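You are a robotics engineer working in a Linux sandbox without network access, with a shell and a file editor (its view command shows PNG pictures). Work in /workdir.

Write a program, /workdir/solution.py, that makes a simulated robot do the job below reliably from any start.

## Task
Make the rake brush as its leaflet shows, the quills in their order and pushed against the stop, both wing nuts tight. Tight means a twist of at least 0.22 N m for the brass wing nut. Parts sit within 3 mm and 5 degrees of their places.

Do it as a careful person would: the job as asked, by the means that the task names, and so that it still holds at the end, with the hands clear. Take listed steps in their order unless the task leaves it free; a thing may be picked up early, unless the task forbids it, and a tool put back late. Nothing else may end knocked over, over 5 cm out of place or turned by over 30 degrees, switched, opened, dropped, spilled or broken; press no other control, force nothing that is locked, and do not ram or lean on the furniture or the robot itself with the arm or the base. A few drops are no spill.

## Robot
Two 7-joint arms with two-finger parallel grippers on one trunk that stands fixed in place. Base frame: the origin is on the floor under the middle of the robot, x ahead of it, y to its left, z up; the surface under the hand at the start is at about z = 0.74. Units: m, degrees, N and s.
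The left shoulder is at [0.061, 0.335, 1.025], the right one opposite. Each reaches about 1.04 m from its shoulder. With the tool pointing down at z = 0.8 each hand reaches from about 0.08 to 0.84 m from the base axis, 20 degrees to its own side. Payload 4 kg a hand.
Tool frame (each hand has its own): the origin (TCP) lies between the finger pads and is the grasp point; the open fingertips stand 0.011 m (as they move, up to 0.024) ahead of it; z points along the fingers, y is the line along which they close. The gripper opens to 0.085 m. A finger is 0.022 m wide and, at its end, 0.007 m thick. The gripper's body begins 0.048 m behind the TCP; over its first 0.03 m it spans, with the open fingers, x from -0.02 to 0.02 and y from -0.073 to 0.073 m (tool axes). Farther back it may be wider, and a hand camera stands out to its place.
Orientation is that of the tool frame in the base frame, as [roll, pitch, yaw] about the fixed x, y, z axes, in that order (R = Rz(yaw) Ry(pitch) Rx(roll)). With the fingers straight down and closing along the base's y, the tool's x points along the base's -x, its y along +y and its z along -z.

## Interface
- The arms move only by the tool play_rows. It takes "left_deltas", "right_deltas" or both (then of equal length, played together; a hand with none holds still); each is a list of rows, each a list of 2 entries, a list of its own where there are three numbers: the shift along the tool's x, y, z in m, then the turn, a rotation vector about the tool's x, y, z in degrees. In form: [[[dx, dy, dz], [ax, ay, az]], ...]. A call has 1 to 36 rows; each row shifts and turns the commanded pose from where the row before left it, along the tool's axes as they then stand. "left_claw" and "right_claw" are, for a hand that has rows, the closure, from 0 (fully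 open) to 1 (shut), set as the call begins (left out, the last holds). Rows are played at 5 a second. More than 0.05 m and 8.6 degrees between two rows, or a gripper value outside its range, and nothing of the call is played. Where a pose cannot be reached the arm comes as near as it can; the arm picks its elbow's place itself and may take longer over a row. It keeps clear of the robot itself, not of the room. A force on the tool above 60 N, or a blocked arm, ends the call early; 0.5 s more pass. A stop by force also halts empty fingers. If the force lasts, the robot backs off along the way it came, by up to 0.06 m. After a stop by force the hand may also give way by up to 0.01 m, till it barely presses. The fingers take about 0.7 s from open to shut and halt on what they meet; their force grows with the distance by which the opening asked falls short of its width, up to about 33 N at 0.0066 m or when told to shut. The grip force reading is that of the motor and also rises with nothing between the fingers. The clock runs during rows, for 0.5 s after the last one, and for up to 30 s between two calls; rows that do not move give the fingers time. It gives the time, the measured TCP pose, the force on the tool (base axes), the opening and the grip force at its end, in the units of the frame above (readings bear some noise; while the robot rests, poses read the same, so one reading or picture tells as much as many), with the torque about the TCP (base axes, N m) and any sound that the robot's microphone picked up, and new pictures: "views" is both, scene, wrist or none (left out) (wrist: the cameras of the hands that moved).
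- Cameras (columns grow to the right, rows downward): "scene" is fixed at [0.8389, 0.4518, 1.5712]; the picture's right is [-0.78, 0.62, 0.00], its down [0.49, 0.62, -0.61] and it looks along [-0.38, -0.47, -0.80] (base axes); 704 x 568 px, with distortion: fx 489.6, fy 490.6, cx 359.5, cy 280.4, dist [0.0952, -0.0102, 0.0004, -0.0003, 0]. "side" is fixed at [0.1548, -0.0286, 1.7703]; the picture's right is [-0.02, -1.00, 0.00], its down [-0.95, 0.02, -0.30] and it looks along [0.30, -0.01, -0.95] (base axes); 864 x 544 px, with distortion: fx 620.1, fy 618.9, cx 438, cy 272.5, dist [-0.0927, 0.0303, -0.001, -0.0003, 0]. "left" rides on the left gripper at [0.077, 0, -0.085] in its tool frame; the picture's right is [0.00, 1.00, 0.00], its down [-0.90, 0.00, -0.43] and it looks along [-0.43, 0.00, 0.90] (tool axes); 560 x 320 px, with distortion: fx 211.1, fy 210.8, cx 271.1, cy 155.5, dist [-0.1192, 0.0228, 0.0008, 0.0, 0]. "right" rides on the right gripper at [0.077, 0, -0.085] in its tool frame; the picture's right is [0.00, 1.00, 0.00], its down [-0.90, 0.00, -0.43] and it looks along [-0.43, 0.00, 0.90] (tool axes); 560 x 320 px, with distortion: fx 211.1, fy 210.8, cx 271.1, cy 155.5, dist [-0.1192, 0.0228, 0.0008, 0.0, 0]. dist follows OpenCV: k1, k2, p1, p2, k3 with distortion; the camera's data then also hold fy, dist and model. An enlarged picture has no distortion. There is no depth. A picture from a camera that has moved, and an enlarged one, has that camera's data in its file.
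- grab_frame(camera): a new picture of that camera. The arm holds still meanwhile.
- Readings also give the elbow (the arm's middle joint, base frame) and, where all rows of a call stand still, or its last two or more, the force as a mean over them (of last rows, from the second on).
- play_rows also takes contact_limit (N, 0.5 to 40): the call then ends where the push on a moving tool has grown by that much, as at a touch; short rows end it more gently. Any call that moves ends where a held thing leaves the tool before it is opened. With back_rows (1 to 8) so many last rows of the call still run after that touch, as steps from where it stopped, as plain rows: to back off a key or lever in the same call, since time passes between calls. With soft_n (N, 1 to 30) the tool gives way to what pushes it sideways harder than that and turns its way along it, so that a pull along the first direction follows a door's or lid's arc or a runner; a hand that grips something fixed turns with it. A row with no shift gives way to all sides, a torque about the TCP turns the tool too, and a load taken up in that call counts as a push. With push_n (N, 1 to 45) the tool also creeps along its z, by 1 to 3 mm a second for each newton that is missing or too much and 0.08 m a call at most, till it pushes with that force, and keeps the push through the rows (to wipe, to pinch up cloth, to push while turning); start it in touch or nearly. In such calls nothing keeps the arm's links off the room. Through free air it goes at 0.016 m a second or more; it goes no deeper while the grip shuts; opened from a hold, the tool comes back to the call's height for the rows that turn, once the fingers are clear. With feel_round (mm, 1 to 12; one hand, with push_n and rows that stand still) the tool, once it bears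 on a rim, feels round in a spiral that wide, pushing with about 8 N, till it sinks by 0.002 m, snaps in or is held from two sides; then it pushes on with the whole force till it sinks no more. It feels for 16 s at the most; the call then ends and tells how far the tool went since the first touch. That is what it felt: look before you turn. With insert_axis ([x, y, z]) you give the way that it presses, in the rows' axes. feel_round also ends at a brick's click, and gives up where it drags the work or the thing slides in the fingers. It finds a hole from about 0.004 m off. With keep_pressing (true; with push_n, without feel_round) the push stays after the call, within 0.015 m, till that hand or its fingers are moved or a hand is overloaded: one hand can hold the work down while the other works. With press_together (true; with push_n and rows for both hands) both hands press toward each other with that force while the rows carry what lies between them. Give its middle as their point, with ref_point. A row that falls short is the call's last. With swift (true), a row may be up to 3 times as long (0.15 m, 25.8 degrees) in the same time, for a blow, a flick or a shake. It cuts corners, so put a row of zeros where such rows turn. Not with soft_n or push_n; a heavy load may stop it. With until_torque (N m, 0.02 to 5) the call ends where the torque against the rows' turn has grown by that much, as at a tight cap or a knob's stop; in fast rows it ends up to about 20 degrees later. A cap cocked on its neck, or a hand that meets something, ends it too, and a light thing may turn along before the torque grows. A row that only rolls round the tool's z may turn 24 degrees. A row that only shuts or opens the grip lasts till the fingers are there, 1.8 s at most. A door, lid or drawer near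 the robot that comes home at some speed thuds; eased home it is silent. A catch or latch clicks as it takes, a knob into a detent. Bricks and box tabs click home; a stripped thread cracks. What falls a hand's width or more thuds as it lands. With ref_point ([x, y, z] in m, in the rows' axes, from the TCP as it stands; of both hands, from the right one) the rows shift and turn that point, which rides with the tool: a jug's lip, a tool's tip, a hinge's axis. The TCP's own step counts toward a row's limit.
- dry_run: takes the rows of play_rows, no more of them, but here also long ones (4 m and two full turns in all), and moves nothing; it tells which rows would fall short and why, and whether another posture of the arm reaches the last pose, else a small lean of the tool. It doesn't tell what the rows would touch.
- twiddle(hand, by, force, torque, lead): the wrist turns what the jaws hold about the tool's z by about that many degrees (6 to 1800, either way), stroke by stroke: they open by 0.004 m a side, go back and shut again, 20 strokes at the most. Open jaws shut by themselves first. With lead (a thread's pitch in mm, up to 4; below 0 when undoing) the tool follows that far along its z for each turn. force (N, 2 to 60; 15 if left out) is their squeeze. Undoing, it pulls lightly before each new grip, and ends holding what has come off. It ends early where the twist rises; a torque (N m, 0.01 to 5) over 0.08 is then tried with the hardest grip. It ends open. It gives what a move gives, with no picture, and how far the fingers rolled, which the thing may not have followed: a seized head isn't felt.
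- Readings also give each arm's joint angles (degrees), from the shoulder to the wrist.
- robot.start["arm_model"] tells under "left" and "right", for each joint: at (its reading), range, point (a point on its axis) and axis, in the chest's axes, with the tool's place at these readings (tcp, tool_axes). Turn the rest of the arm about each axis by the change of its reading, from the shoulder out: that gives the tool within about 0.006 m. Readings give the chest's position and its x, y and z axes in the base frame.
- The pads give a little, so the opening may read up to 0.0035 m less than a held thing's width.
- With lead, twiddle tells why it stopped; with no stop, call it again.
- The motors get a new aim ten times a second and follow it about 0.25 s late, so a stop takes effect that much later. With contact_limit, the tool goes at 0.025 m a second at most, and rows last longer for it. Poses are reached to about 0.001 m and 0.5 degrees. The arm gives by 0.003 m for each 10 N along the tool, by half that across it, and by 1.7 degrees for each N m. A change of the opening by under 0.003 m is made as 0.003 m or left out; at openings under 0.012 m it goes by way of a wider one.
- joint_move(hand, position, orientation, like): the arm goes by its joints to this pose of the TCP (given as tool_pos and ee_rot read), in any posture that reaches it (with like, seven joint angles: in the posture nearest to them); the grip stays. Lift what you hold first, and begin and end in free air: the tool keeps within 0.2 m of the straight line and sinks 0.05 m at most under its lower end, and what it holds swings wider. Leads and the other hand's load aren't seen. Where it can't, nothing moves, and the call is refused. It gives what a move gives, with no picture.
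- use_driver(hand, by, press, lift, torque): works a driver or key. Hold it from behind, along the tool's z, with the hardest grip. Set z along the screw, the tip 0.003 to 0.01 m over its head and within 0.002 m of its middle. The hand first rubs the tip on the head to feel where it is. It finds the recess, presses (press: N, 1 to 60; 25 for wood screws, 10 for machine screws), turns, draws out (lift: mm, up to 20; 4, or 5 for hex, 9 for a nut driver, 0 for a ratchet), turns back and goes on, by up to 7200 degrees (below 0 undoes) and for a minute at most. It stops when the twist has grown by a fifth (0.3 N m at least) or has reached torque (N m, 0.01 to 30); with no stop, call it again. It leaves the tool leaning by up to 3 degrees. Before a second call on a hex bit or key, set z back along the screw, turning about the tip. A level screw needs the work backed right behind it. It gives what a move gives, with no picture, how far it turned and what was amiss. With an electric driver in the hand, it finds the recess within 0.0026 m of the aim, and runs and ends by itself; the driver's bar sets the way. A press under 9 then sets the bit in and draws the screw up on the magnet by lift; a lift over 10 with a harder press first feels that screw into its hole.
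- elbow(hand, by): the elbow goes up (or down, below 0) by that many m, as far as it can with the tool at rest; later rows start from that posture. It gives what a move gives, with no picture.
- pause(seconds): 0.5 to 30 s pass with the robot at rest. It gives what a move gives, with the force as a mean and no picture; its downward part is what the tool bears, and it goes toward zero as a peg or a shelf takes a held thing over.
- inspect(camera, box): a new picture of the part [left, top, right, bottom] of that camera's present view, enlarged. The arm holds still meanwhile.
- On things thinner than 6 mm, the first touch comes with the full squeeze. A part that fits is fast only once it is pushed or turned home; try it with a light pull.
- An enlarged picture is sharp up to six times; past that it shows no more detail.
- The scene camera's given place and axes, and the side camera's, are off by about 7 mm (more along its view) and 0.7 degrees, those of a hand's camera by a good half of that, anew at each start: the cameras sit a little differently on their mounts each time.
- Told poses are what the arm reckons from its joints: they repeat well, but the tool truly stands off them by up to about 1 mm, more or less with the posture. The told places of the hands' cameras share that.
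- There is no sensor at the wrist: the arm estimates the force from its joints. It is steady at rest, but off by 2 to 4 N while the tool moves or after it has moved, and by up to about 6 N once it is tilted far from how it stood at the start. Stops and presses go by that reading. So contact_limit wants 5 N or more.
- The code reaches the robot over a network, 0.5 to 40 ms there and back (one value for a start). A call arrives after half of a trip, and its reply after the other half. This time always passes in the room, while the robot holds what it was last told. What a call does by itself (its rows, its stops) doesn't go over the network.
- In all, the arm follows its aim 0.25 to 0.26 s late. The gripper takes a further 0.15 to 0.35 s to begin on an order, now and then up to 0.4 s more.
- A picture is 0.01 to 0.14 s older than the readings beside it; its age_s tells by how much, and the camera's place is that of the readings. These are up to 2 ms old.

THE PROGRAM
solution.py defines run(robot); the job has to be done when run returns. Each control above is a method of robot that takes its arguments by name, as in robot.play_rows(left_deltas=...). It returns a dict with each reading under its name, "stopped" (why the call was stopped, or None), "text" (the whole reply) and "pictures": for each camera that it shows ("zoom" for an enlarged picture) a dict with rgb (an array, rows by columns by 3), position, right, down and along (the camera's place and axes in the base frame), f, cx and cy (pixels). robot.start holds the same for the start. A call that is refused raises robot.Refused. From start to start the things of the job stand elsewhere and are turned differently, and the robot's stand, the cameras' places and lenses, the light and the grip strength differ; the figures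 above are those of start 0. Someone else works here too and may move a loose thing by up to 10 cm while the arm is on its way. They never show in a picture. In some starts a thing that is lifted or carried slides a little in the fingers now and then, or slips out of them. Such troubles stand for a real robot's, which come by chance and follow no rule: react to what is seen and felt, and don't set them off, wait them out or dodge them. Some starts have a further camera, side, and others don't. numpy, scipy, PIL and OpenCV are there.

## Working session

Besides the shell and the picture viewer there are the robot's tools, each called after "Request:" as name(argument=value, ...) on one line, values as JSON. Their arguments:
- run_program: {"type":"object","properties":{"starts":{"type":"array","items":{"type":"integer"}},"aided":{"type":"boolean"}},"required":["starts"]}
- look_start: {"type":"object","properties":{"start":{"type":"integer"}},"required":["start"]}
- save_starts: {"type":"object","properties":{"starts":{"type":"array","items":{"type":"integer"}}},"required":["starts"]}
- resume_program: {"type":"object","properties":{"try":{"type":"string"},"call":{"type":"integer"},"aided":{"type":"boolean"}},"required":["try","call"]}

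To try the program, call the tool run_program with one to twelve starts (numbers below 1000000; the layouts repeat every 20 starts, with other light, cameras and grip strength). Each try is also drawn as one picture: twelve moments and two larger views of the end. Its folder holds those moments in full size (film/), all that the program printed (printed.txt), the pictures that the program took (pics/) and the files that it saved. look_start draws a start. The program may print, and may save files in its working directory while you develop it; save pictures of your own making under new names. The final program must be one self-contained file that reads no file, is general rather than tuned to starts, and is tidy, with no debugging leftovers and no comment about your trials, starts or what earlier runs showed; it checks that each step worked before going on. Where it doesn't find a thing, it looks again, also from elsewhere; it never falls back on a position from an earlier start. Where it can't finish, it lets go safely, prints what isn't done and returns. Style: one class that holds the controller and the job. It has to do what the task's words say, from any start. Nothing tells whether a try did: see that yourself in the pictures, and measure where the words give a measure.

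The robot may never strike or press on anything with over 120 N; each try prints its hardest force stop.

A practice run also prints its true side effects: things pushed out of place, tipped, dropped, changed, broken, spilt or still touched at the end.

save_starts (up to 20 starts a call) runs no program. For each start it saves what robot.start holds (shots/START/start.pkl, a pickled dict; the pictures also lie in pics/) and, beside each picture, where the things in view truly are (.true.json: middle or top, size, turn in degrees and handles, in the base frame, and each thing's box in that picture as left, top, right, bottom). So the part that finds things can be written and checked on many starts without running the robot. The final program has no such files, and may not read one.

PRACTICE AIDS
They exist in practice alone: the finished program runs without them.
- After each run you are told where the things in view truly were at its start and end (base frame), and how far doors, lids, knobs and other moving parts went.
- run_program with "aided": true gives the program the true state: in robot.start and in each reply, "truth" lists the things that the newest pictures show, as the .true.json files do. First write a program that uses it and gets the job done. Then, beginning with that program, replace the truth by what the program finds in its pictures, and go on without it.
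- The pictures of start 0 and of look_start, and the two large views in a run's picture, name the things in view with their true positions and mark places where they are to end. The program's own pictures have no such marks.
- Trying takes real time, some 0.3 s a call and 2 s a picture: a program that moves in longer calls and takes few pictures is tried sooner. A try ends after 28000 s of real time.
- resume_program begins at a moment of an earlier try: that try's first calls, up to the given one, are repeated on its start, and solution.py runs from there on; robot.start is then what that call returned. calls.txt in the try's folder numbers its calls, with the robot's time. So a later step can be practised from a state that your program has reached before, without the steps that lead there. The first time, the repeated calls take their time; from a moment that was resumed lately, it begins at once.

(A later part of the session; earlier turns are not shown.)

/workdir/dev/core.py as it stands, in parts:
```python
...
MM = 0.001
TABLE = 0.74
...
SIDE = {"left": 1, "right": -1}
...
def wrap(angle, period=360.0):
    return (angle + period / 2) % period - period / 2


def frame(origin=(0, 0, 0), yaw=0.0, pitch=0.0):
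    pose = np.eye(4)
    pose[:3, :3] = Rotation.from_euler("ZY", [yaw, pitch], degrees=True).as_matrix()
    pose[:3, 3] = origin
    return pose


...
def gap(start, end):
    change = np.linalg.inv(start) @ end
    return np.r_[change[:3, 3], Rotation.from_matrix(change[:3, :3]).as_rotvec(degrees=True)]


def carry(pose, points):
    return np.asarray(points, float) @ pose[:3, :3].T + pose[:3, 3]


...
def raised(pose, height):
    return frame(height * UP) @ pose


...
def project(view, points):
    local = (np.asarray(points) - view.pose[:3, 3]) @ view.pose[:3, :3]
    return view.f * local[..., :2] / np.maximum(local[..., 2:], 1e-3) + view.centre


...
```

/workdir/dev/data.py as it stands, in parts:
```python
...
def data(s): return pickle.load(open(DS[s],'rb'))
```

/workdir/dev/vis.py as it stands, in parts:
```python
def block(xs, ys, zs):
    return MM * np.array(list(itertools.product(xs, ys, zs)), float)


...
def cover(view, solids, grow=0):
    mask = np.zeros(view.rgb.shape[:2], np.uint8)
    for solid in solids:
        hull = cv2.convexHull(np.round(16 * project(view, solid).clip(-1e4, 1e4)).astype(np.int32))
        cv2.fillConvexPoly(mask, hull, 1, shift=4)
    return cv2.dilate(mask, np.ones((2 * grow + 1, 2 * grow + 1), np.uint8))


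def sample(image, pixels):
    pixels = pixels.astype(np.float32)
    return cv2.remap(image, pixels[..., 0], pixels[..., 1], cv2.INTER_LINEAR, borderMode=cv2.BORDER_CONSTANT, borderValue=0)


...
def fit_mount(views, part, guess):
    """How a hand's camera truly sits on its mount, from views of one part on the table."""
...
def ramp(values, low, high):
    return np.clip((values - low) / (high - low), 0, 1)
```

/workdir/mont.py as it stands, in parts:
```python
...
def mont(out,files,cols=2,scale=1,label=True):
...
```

View /workdir/v/a.png

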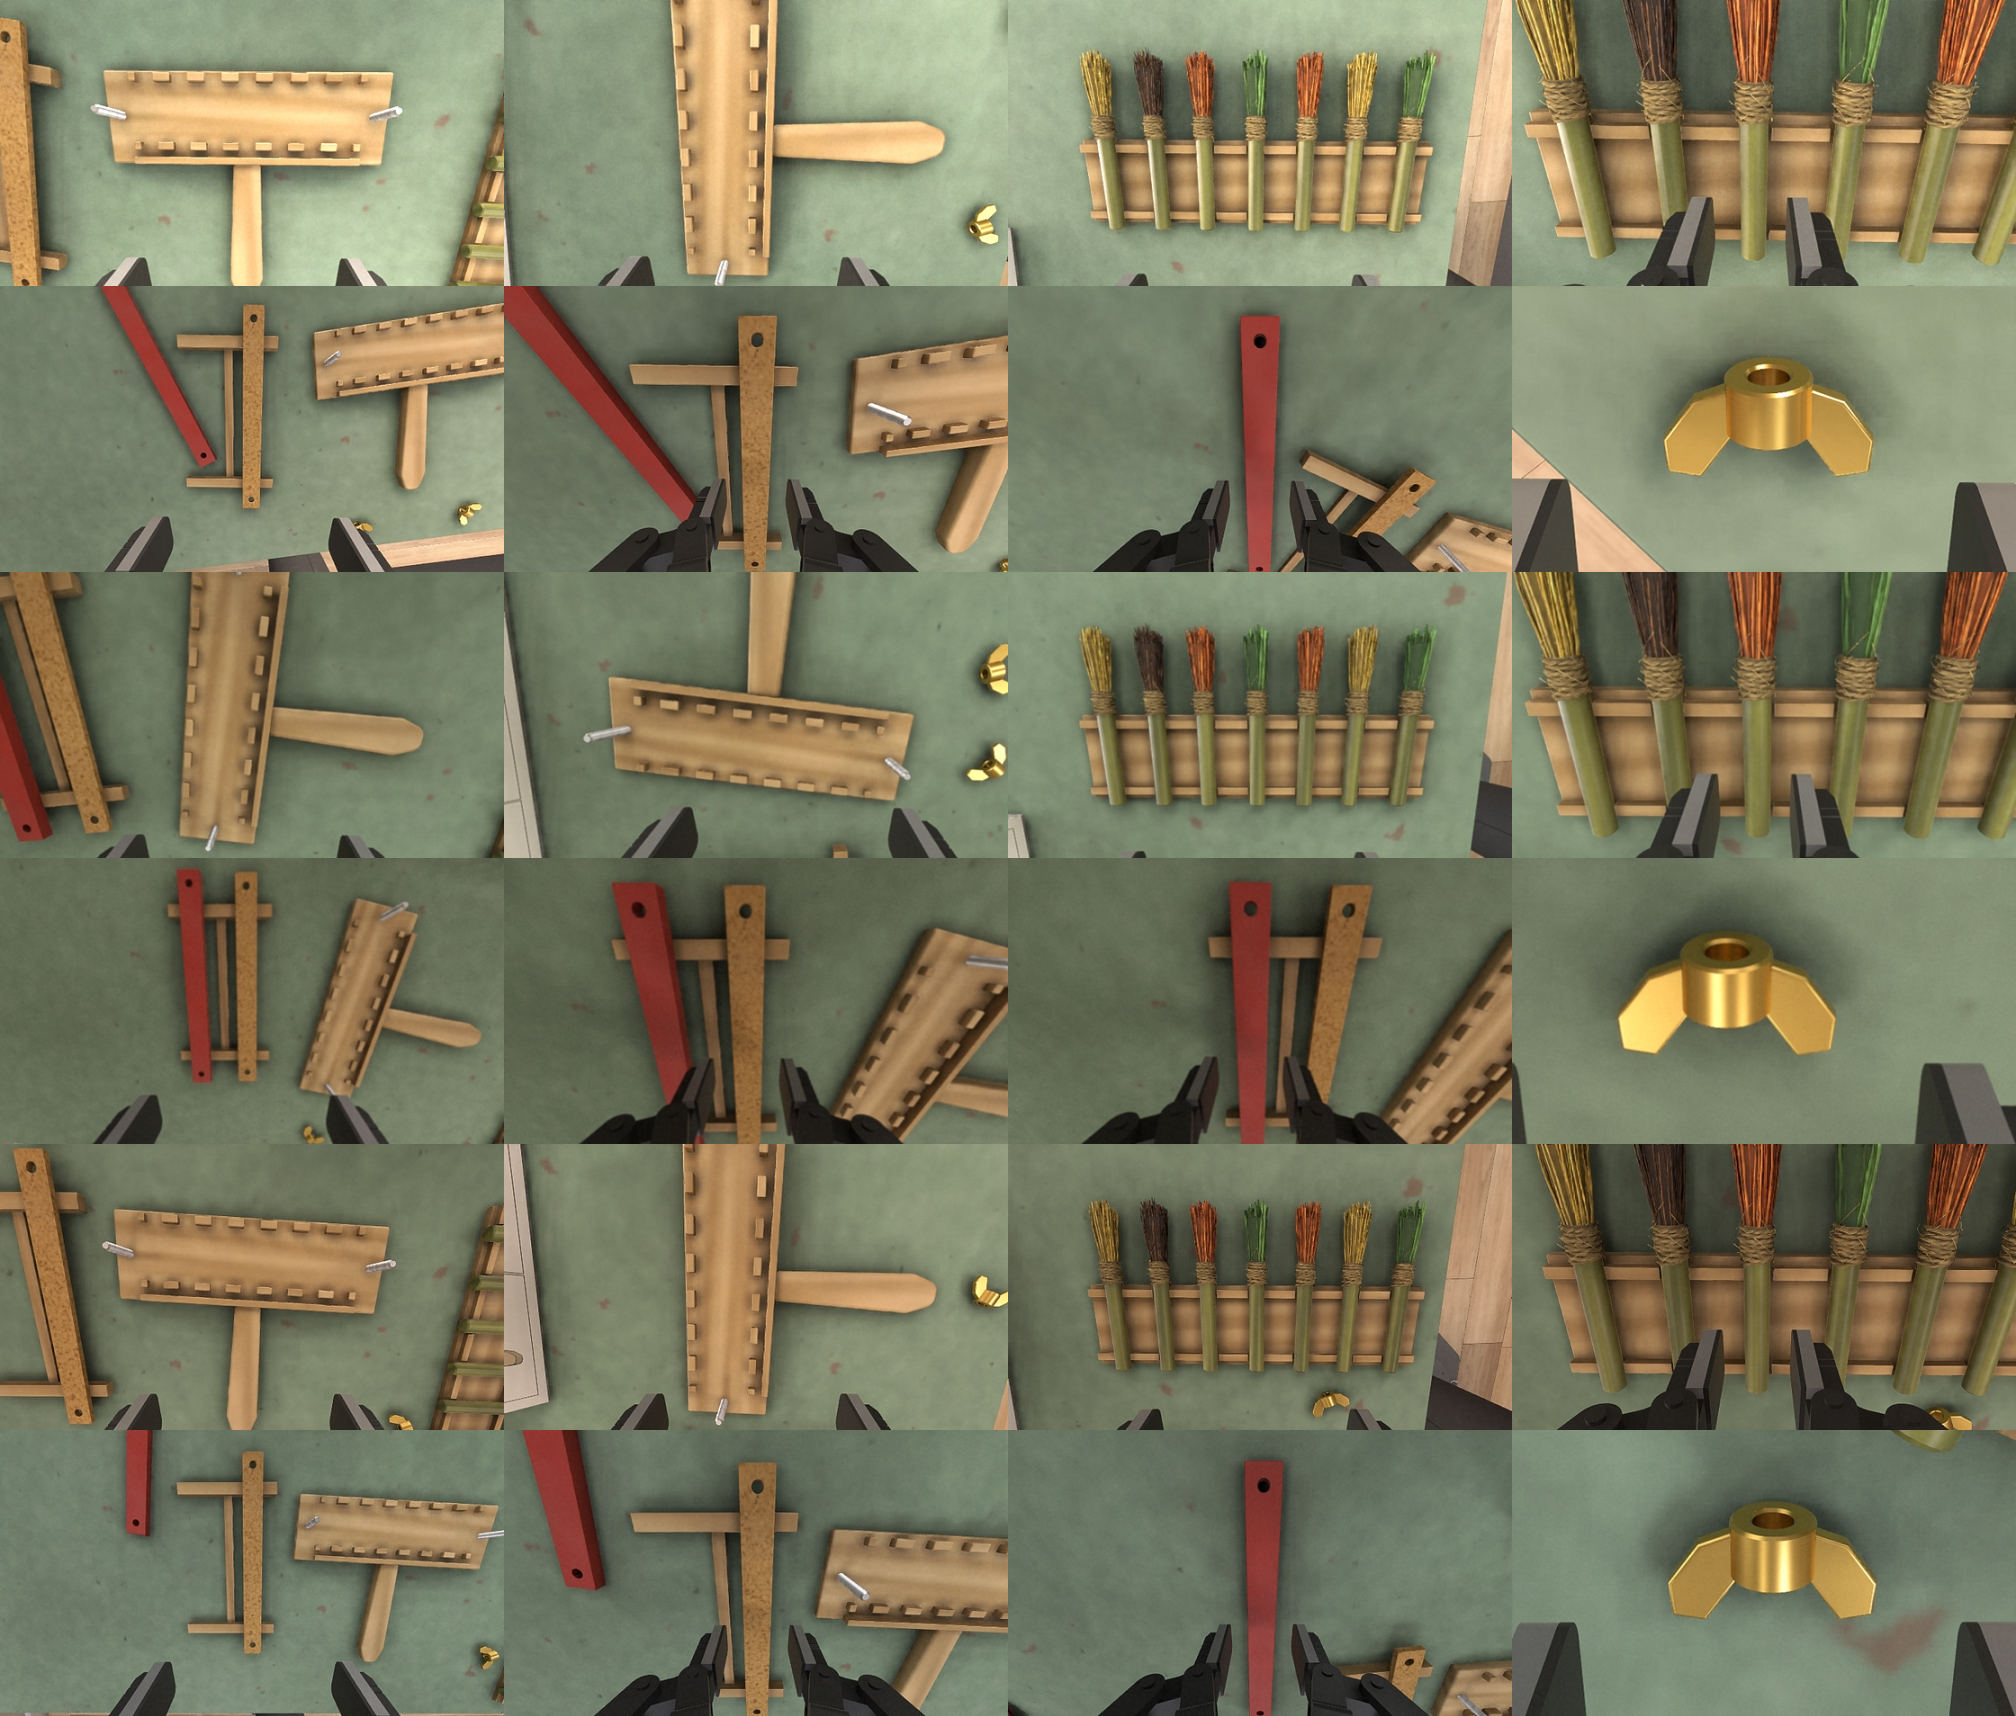

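```bash
cd /workdir && cat > dev/t3.py <<'EOF'
for f in('core','vis','tools','data'): exec(open(f'/workdir/dev/{f}.py').read())
def chroma(rgb):
    g=np.log(rgb.astype(np.float32)+4); return np.dstack([g[...,0]-g[...,1],g[...,2]-g[...,1],g[...,1]])
def tab(v):
    c=chroma(cv2.blur(v.rgb,(3,3))).reshape(-1,3); c=c[(c[:,0]<0.03)&(c[:,1]<-0.05)&(c[:,1]>-0.6)&(c[:,2]>3.8)]
    return np.median(c,0)
head=np.vstack([block((-112,112),(-37,33),(.6,11.4)),block((-111.4,111.4),(-36.4,32.4),(0,12))])
H=MM*np.array([(s*x,y,z) for s in(-1,1) for x,y in((11.5,-37),(15.3,-141),(9.6,-158),(4,-162)) for z in(1,12)])
S=[np.vstack([rod(2,3,(12,47),(x,0)),rod(2,2,(48,),(x,0))]) for x in(-100,100)]
TE=[block((max(x-6.3,-89.7),min(x+6.3,89.7)),(y-3,y+3),(12,18)) for x in range(-91,92,26) for y in(-23,27)]
PAD=SimpleNamespace(solids=[head,block((-90,90),(-37,-31),(12,21)),H],trim=TE+S,score=lambda v:ramp(v.t[...,0],0.06,0.32))
C={}; CAL={}
def grab(n,v,pose,xr,yr):
    P=np.array([(x,y,0) for x in np.linspace(*xr,14) for y in np.linspace(*yr,14)])*MM
    C.setdefault(n,[]).append(sample(v.t,project(v,carry(pose,P))[None])[0])
for s in DS:
    V,T=data(s); t=T['rake brush paddle'][0]; P0=frame([*t['centre'][:2],TABLE],t['yaw'])@frame((0,0.0645,0)); r=[]
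    for h in SIDE:
        vs=[v for k,v in V.items() if v.hand==h]; tb=tab(V['sv_%s1'%h])
        for v in vs: v.t=(chroma(cv2.GaussianBlur(v.rgb,(0,0),0.6))-[*tb[:2],tab(v)[2]]).astype(np.float32)
        e,p,sh=fit_mount([V[f'cal_{h}{i}'] for i in range(3)],PAD,P0); CAL[s,h]=e
        for v in vs: v.pose=v.told@e
        x=gap(np.eye(4),e); d=gap(P0,p); r.append(f'{(x[:3]*1e3).round(1)} {x[3:].round(2)} d{(d[:2]*1e3).round(1)} {d[5]:.2f} {np.round(sh,2)}')
        grab('paddle',V[f'cal_{h}1'],raised(p,.012),(-80,80),(-15,20))
    print(s,*r)
    for k,v in T.items():
        for t in v:
            if k.endswith('quill'):
                Q=frame(np.add(t['centre'],[0,0,.004]),wrap(t['yaw'],180))
                grab(k.split()[0],V['quills'],Q,(-5,5),(-55,-30)); grab('cane',V['quills'],Q,(-4,4),(0,58)); grab('bind',V['quills'],Q,(-5,5),(-22,-11))
                grab('rest',V['quills'],Q@frame((0,0,-.01)),(-12,-10),(5,45))
    for n,k in(('cork','cork strip'),('bar','red clamp bar')):
        t=T[k][0]; grab(n,V[n+'top'],frame([*t['centre'][:2],t['centre'][2]+.004],t['yaw']),(-80,80),(-6,6))
    for i in(0,1):
        v=V['nuttop%d'%i]; t=T['brass wing nut'][i]; m=cover(v,[carry(frame(t['centre']),rod(2,3*1,(0,)))])>0; C.setdefault('nut',[]).append(v.t[m][::5])
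pickle.dump(CAL,open('cal_ds.pkl','wb'))
im=np.full((800,1100,3),255,np.uint8); rng=np.random.default_rng(1)
for i,(k,v) in enumerate(C.items()):
    m=np.array([np.median(a,0) for a in v]); a=np.vstack(v)
    print(k,'median',np.median(m,0).round(2),'sd of medians',m.std(0).round(3),'pix 5/95',np.percentile(a[:,0],[3,97]).round(2),np.percentile(a[:,1],[3,97]).round(2))
EOF
time python3 dev/t3.py
```

```text
1 [ 2.3 -4.3  7.6] [ 0.07  0.07 -0.01] d[1.3 0.8] -0.32 [0.82 0.79 0.98] [ 0.8 -0.2 -1.4] [ 0.09 -0.75 -0.09] d[-0.2 -1. ] -0.32 [0.93 0.76 0.92]
2 [-1.6  0.3  4.6] [0.32 0.11 0.3 ] d[-0.3 -0.7] -0.35 [0.7  0.68 0.81] [ 4.3 -1.2  5.6] [-0.08 -0.07 -0.2 ] d[-0.9 -0.3] 0.63 [0.73 0.85 0.84]
3 [-0.1  0.6 -0.8] [-0.35  0.53 -1.79] d[-1.5  1.7] 1.71 [0.8  0.76 0.85] [5.7 3.8 2.1] [ 0.   -0.49 -0.1 ] d[ 1.8 -1. ] -0.03 [0.74 0.79 0.72]
4 [ 0.4 -1.2 -1.4] [-0.19  0.21  0.  ] d[ 0.5 -1.2] 0.35 [0.83 0.82 0.9 ] [ 0.1  5.2 -3.1] [0.09 0.27 0.08] d[-1.2 -0.5] 0.16 [0.88 0.91 0.85]
5 [ 1.5  0.4 -0.8] [-0.68 -0.37 -0.01] d[-1.  -2.2] 0.36 [0.76 0.77 0.81] [-0.1 -6.8  3.3] [-0.49  0.36  0.05] d[-0.3  0.5] 0.36 [0.83 0.83 0.79]
6 [4.2 1.2 6.4] [ 0.34 -0.03  0.16] d[ 0.3 -2.2] 0.07 [0.79 0.71 0.72] [ 7.6 -0.3  4.3] [-0.4  -1.2   1.46] d[-0.2 -0.8] -1.57 [0.81 0.8  0.84]
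7 [ 1.7 -0.5 11. ] [-0.52 -0.48 -0.35] d[ 1.2 -0.4] 0.09 [0.81 0.71 0.71] [-4.2 -2.  -3.4] [ 0.17  0.74 -0.14] d[ 0.2 -1.4] -0.18 [0.69 0.75 0.64]
8 [ 2.1 -2.4 -5.9] [-0.01  0.44  0.27] d[0.9 0.6] -0.34 [0.81 0.68 0.88] [ 3.6 -1.4  0.7] [ 0.29 -0.07  0.11] d[-1.3 -0.5] 0.22 [0.86 0.74 0.86]
9 [-0.4 -5.6  0.9] [-0.94  0.41 -0.64] d[-0. -1.] 1.14 [0.79 0.74 0.81] [ 5.1 -9.1 -9.7] [-1.13 -0.11  1.29] d[-0.3 -0.5] -0.49 [0.73 0.75 0.81]
10 [ 1.4 -2.2 -7.8] [-0.3  -0.55 -0.33] d[-1.1 -2.4] 0.15 [0.79 0.73 0.67] [ 0.8 -1.8  4.1] [0.11 0.08 0.11] d[-0.5 -1.1] -0.29 [0.78 0.52 0.67]
11 [ 1.9 -1.7 -4.8] [-0.66  0.58 -1.05] d[ 0.6 -2.4] 1.49 [0.76 0.71 0.92] [-0.7  2.  -5. ] [ 0.15 -0.25  0.07] d[-0.4 -0.6] -0.15 [0.72 0.8  0.79]
12 [-0.2  1.7 -2.3] [-0.03 -0.   -0.26] d[0.9 1. ] 0.13 [0.91 0.82 0.93] [ 2.3  5.4 -7.7] [-0.3   0.02  0.02] d[ 1.  -1.1] -0.15 [0.81 0.85 0.9 ]
15 [ 1.   0.3 -1.1] [-0.47  0.9  -1.61] d[-1.1 -1. ] 1.83 [0.85 0.76 0.94] [-0.3 -3.9  2.5] [-0.03 -0.58 -0.03] d[-0.8  0.8] 0.36 [0.77 0.78 0.84]
17 [-4.6 -0.  -5. ] [-0.72 -0.05  0.36] d[ 1.7 -0.8] -0.81 [0.79 0.78 0.79] [ 2.  -0.3 -5. ] [-0.12  0.38  0.04] d[-0.7 -1. ] -1.04 [0.83 0.82 0.89]
19 [ 1.4 -0.  -3.3] [-0.07  0.32  0.02] d[-1.4  0.9] 1.15 [0.77 0.78 0.88] [ 3.8 -1.7 -6.5] [-0.13  0.24  0.06] d[ 1.3 -1.1] 0.29 [0.75 0.74 0.8 ]
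paddle median [ 0.32 -0.18  0.08] sd of medians [0.025 0.009 0.024] pix 5/95 [0.28 0.36] [-0.23 -0.13]
pine median [ 0.7  -0.39 -0.66] sd of medians [0.019 0.03  0.053] pix 5/95 [0.56 0.85] [-0.66 -0.23]
cane median [ 0.14 -0.29 -0.16] sd of medians [0.006 0.032 0.074] pix 5/95 [0.12 0.18] [-0.39 -0.09]
bind median [ 0.3  -0.22 -0.3 ] sd of medians [0.007 0.011 0.062] pix 5/95 [0.23 0.34] [-0.34 -0.15]
rest median [ 0.33 -0.16 -0.32] sd of medians [0.038 0.021 0.085] pix 5/95 [0.18 0.36] [-0.26 -0.11]
flax median [ 0.31 -0.53 -0.2 ] sd of medians [0.011 0.035 0.064] pix 5/95 [0.24 0.36] [-0.78 -0.33]
iris median [-0.1  -0.24 -0.48] sd of medians [0.013 0.036 0.079] pix 5/95 [-0.18 -0.04] [-0.5  -0.16]
coconut median [ 0.38 -0.04 -0.99] sd of medians [0.015 0.012 0.046] pix 5/95 [0.3  0.44] [-0.13  0.04]
cork median [ 0.4  -0.33 -0.02] sd of medians [0.007 0.006 0.031] pix 5/95 [0.38 0.43] [-0.39 -0.29]
bar median [ 1.02  0.06 -0.71] sd of medians [0.022 0.007 0.031] pix 5/95 [0.91 1.09] [0.03 0.09]
nut median [ 0.28 -0.41 -0.35] sd of medians [0.134 0.215 0.864] pix 5/95 [-0.02  0.39] [-0.62  0.04]
real	0m8.567s
user	0m8.621s
sys	0m0.231s
```

```bash
cd /workdir && cat > dev/t4.py <<'EOF'
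for f in('core','vis','tools','data'): exec(open(f'/workdir/dev/{f}.py').read())
L=[]
for s in DS:
    V,T=data(s)
    for k,v in V.items(): L.append(((v.rgb[...,0]>=250).mean(),(v.rgb[...,1]>=250).mean(),s,k,v))
L.sort(key=lambda a:-a[0]); print([(round(a[0],3),round(a[1],3),a[2],a[3]) for a in L[:14]])
o=[bgr(a[4]) for a in L[:4]]
mont('/workdir/v/b.png',o,4,0.9)
o=[]
for s in DS:
    V,T=data(s)
    for k in('nuttop0','nutpre0','nuttop1','nutpre1'): o.append(bgr(V[k])[40:280,130:430])
mont('/workdir/v/a.png',o,12,0.55)
a=cv2.imread('/workdir/v/a.png');b=cv2.imread('/workdir/v/b.png'); cv2.imwrite('/workdir/v/a.png',np.vstack([a,cv2.resize(b,(a.shape[1],b.shape[0]))]))
EOF
python3 dev/t4.py
```

```text
[(np.float64(0.266), np.float64(0.114), 10, 'cal_right1'), (np.float64(0.244), np.float64(0.005), 10, 'sv_right0'), (np.float64(0.152), np.float64(0.005), 10, 'sv_right1'), (np.float64(0.151), np.float64(0.002), 10, 'cal_right2'), (np.float64(0.102), np.float64(0.001), 10, 'cal_right0'), (np.float64(0.086), np.float64(0.01), 3, 'sv_right1'), (np.float64(0.073), np.float64(0.002), 3, 'cal_right0'), (np.float64(0.052), np.float64(0.036), 5, 'nutpre0'), (np.float64(0.052), np.float64(0.036), 5, 'nutpre1'), (np.float64(0.049), np.float64(0.04), 19, 'nutpre0'), (np.float64(0.047), np.float64(0.034), 10, 'nutpre0'), (np.float64(0.042), np.float64(0.003), 3, 'cal_right2'), (np.float64(0.032), np.float64(0.023), 10, 'nutpre1'), (np.float64(0.031), np.float64(0.002), 10, 'quillpre4')]
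```

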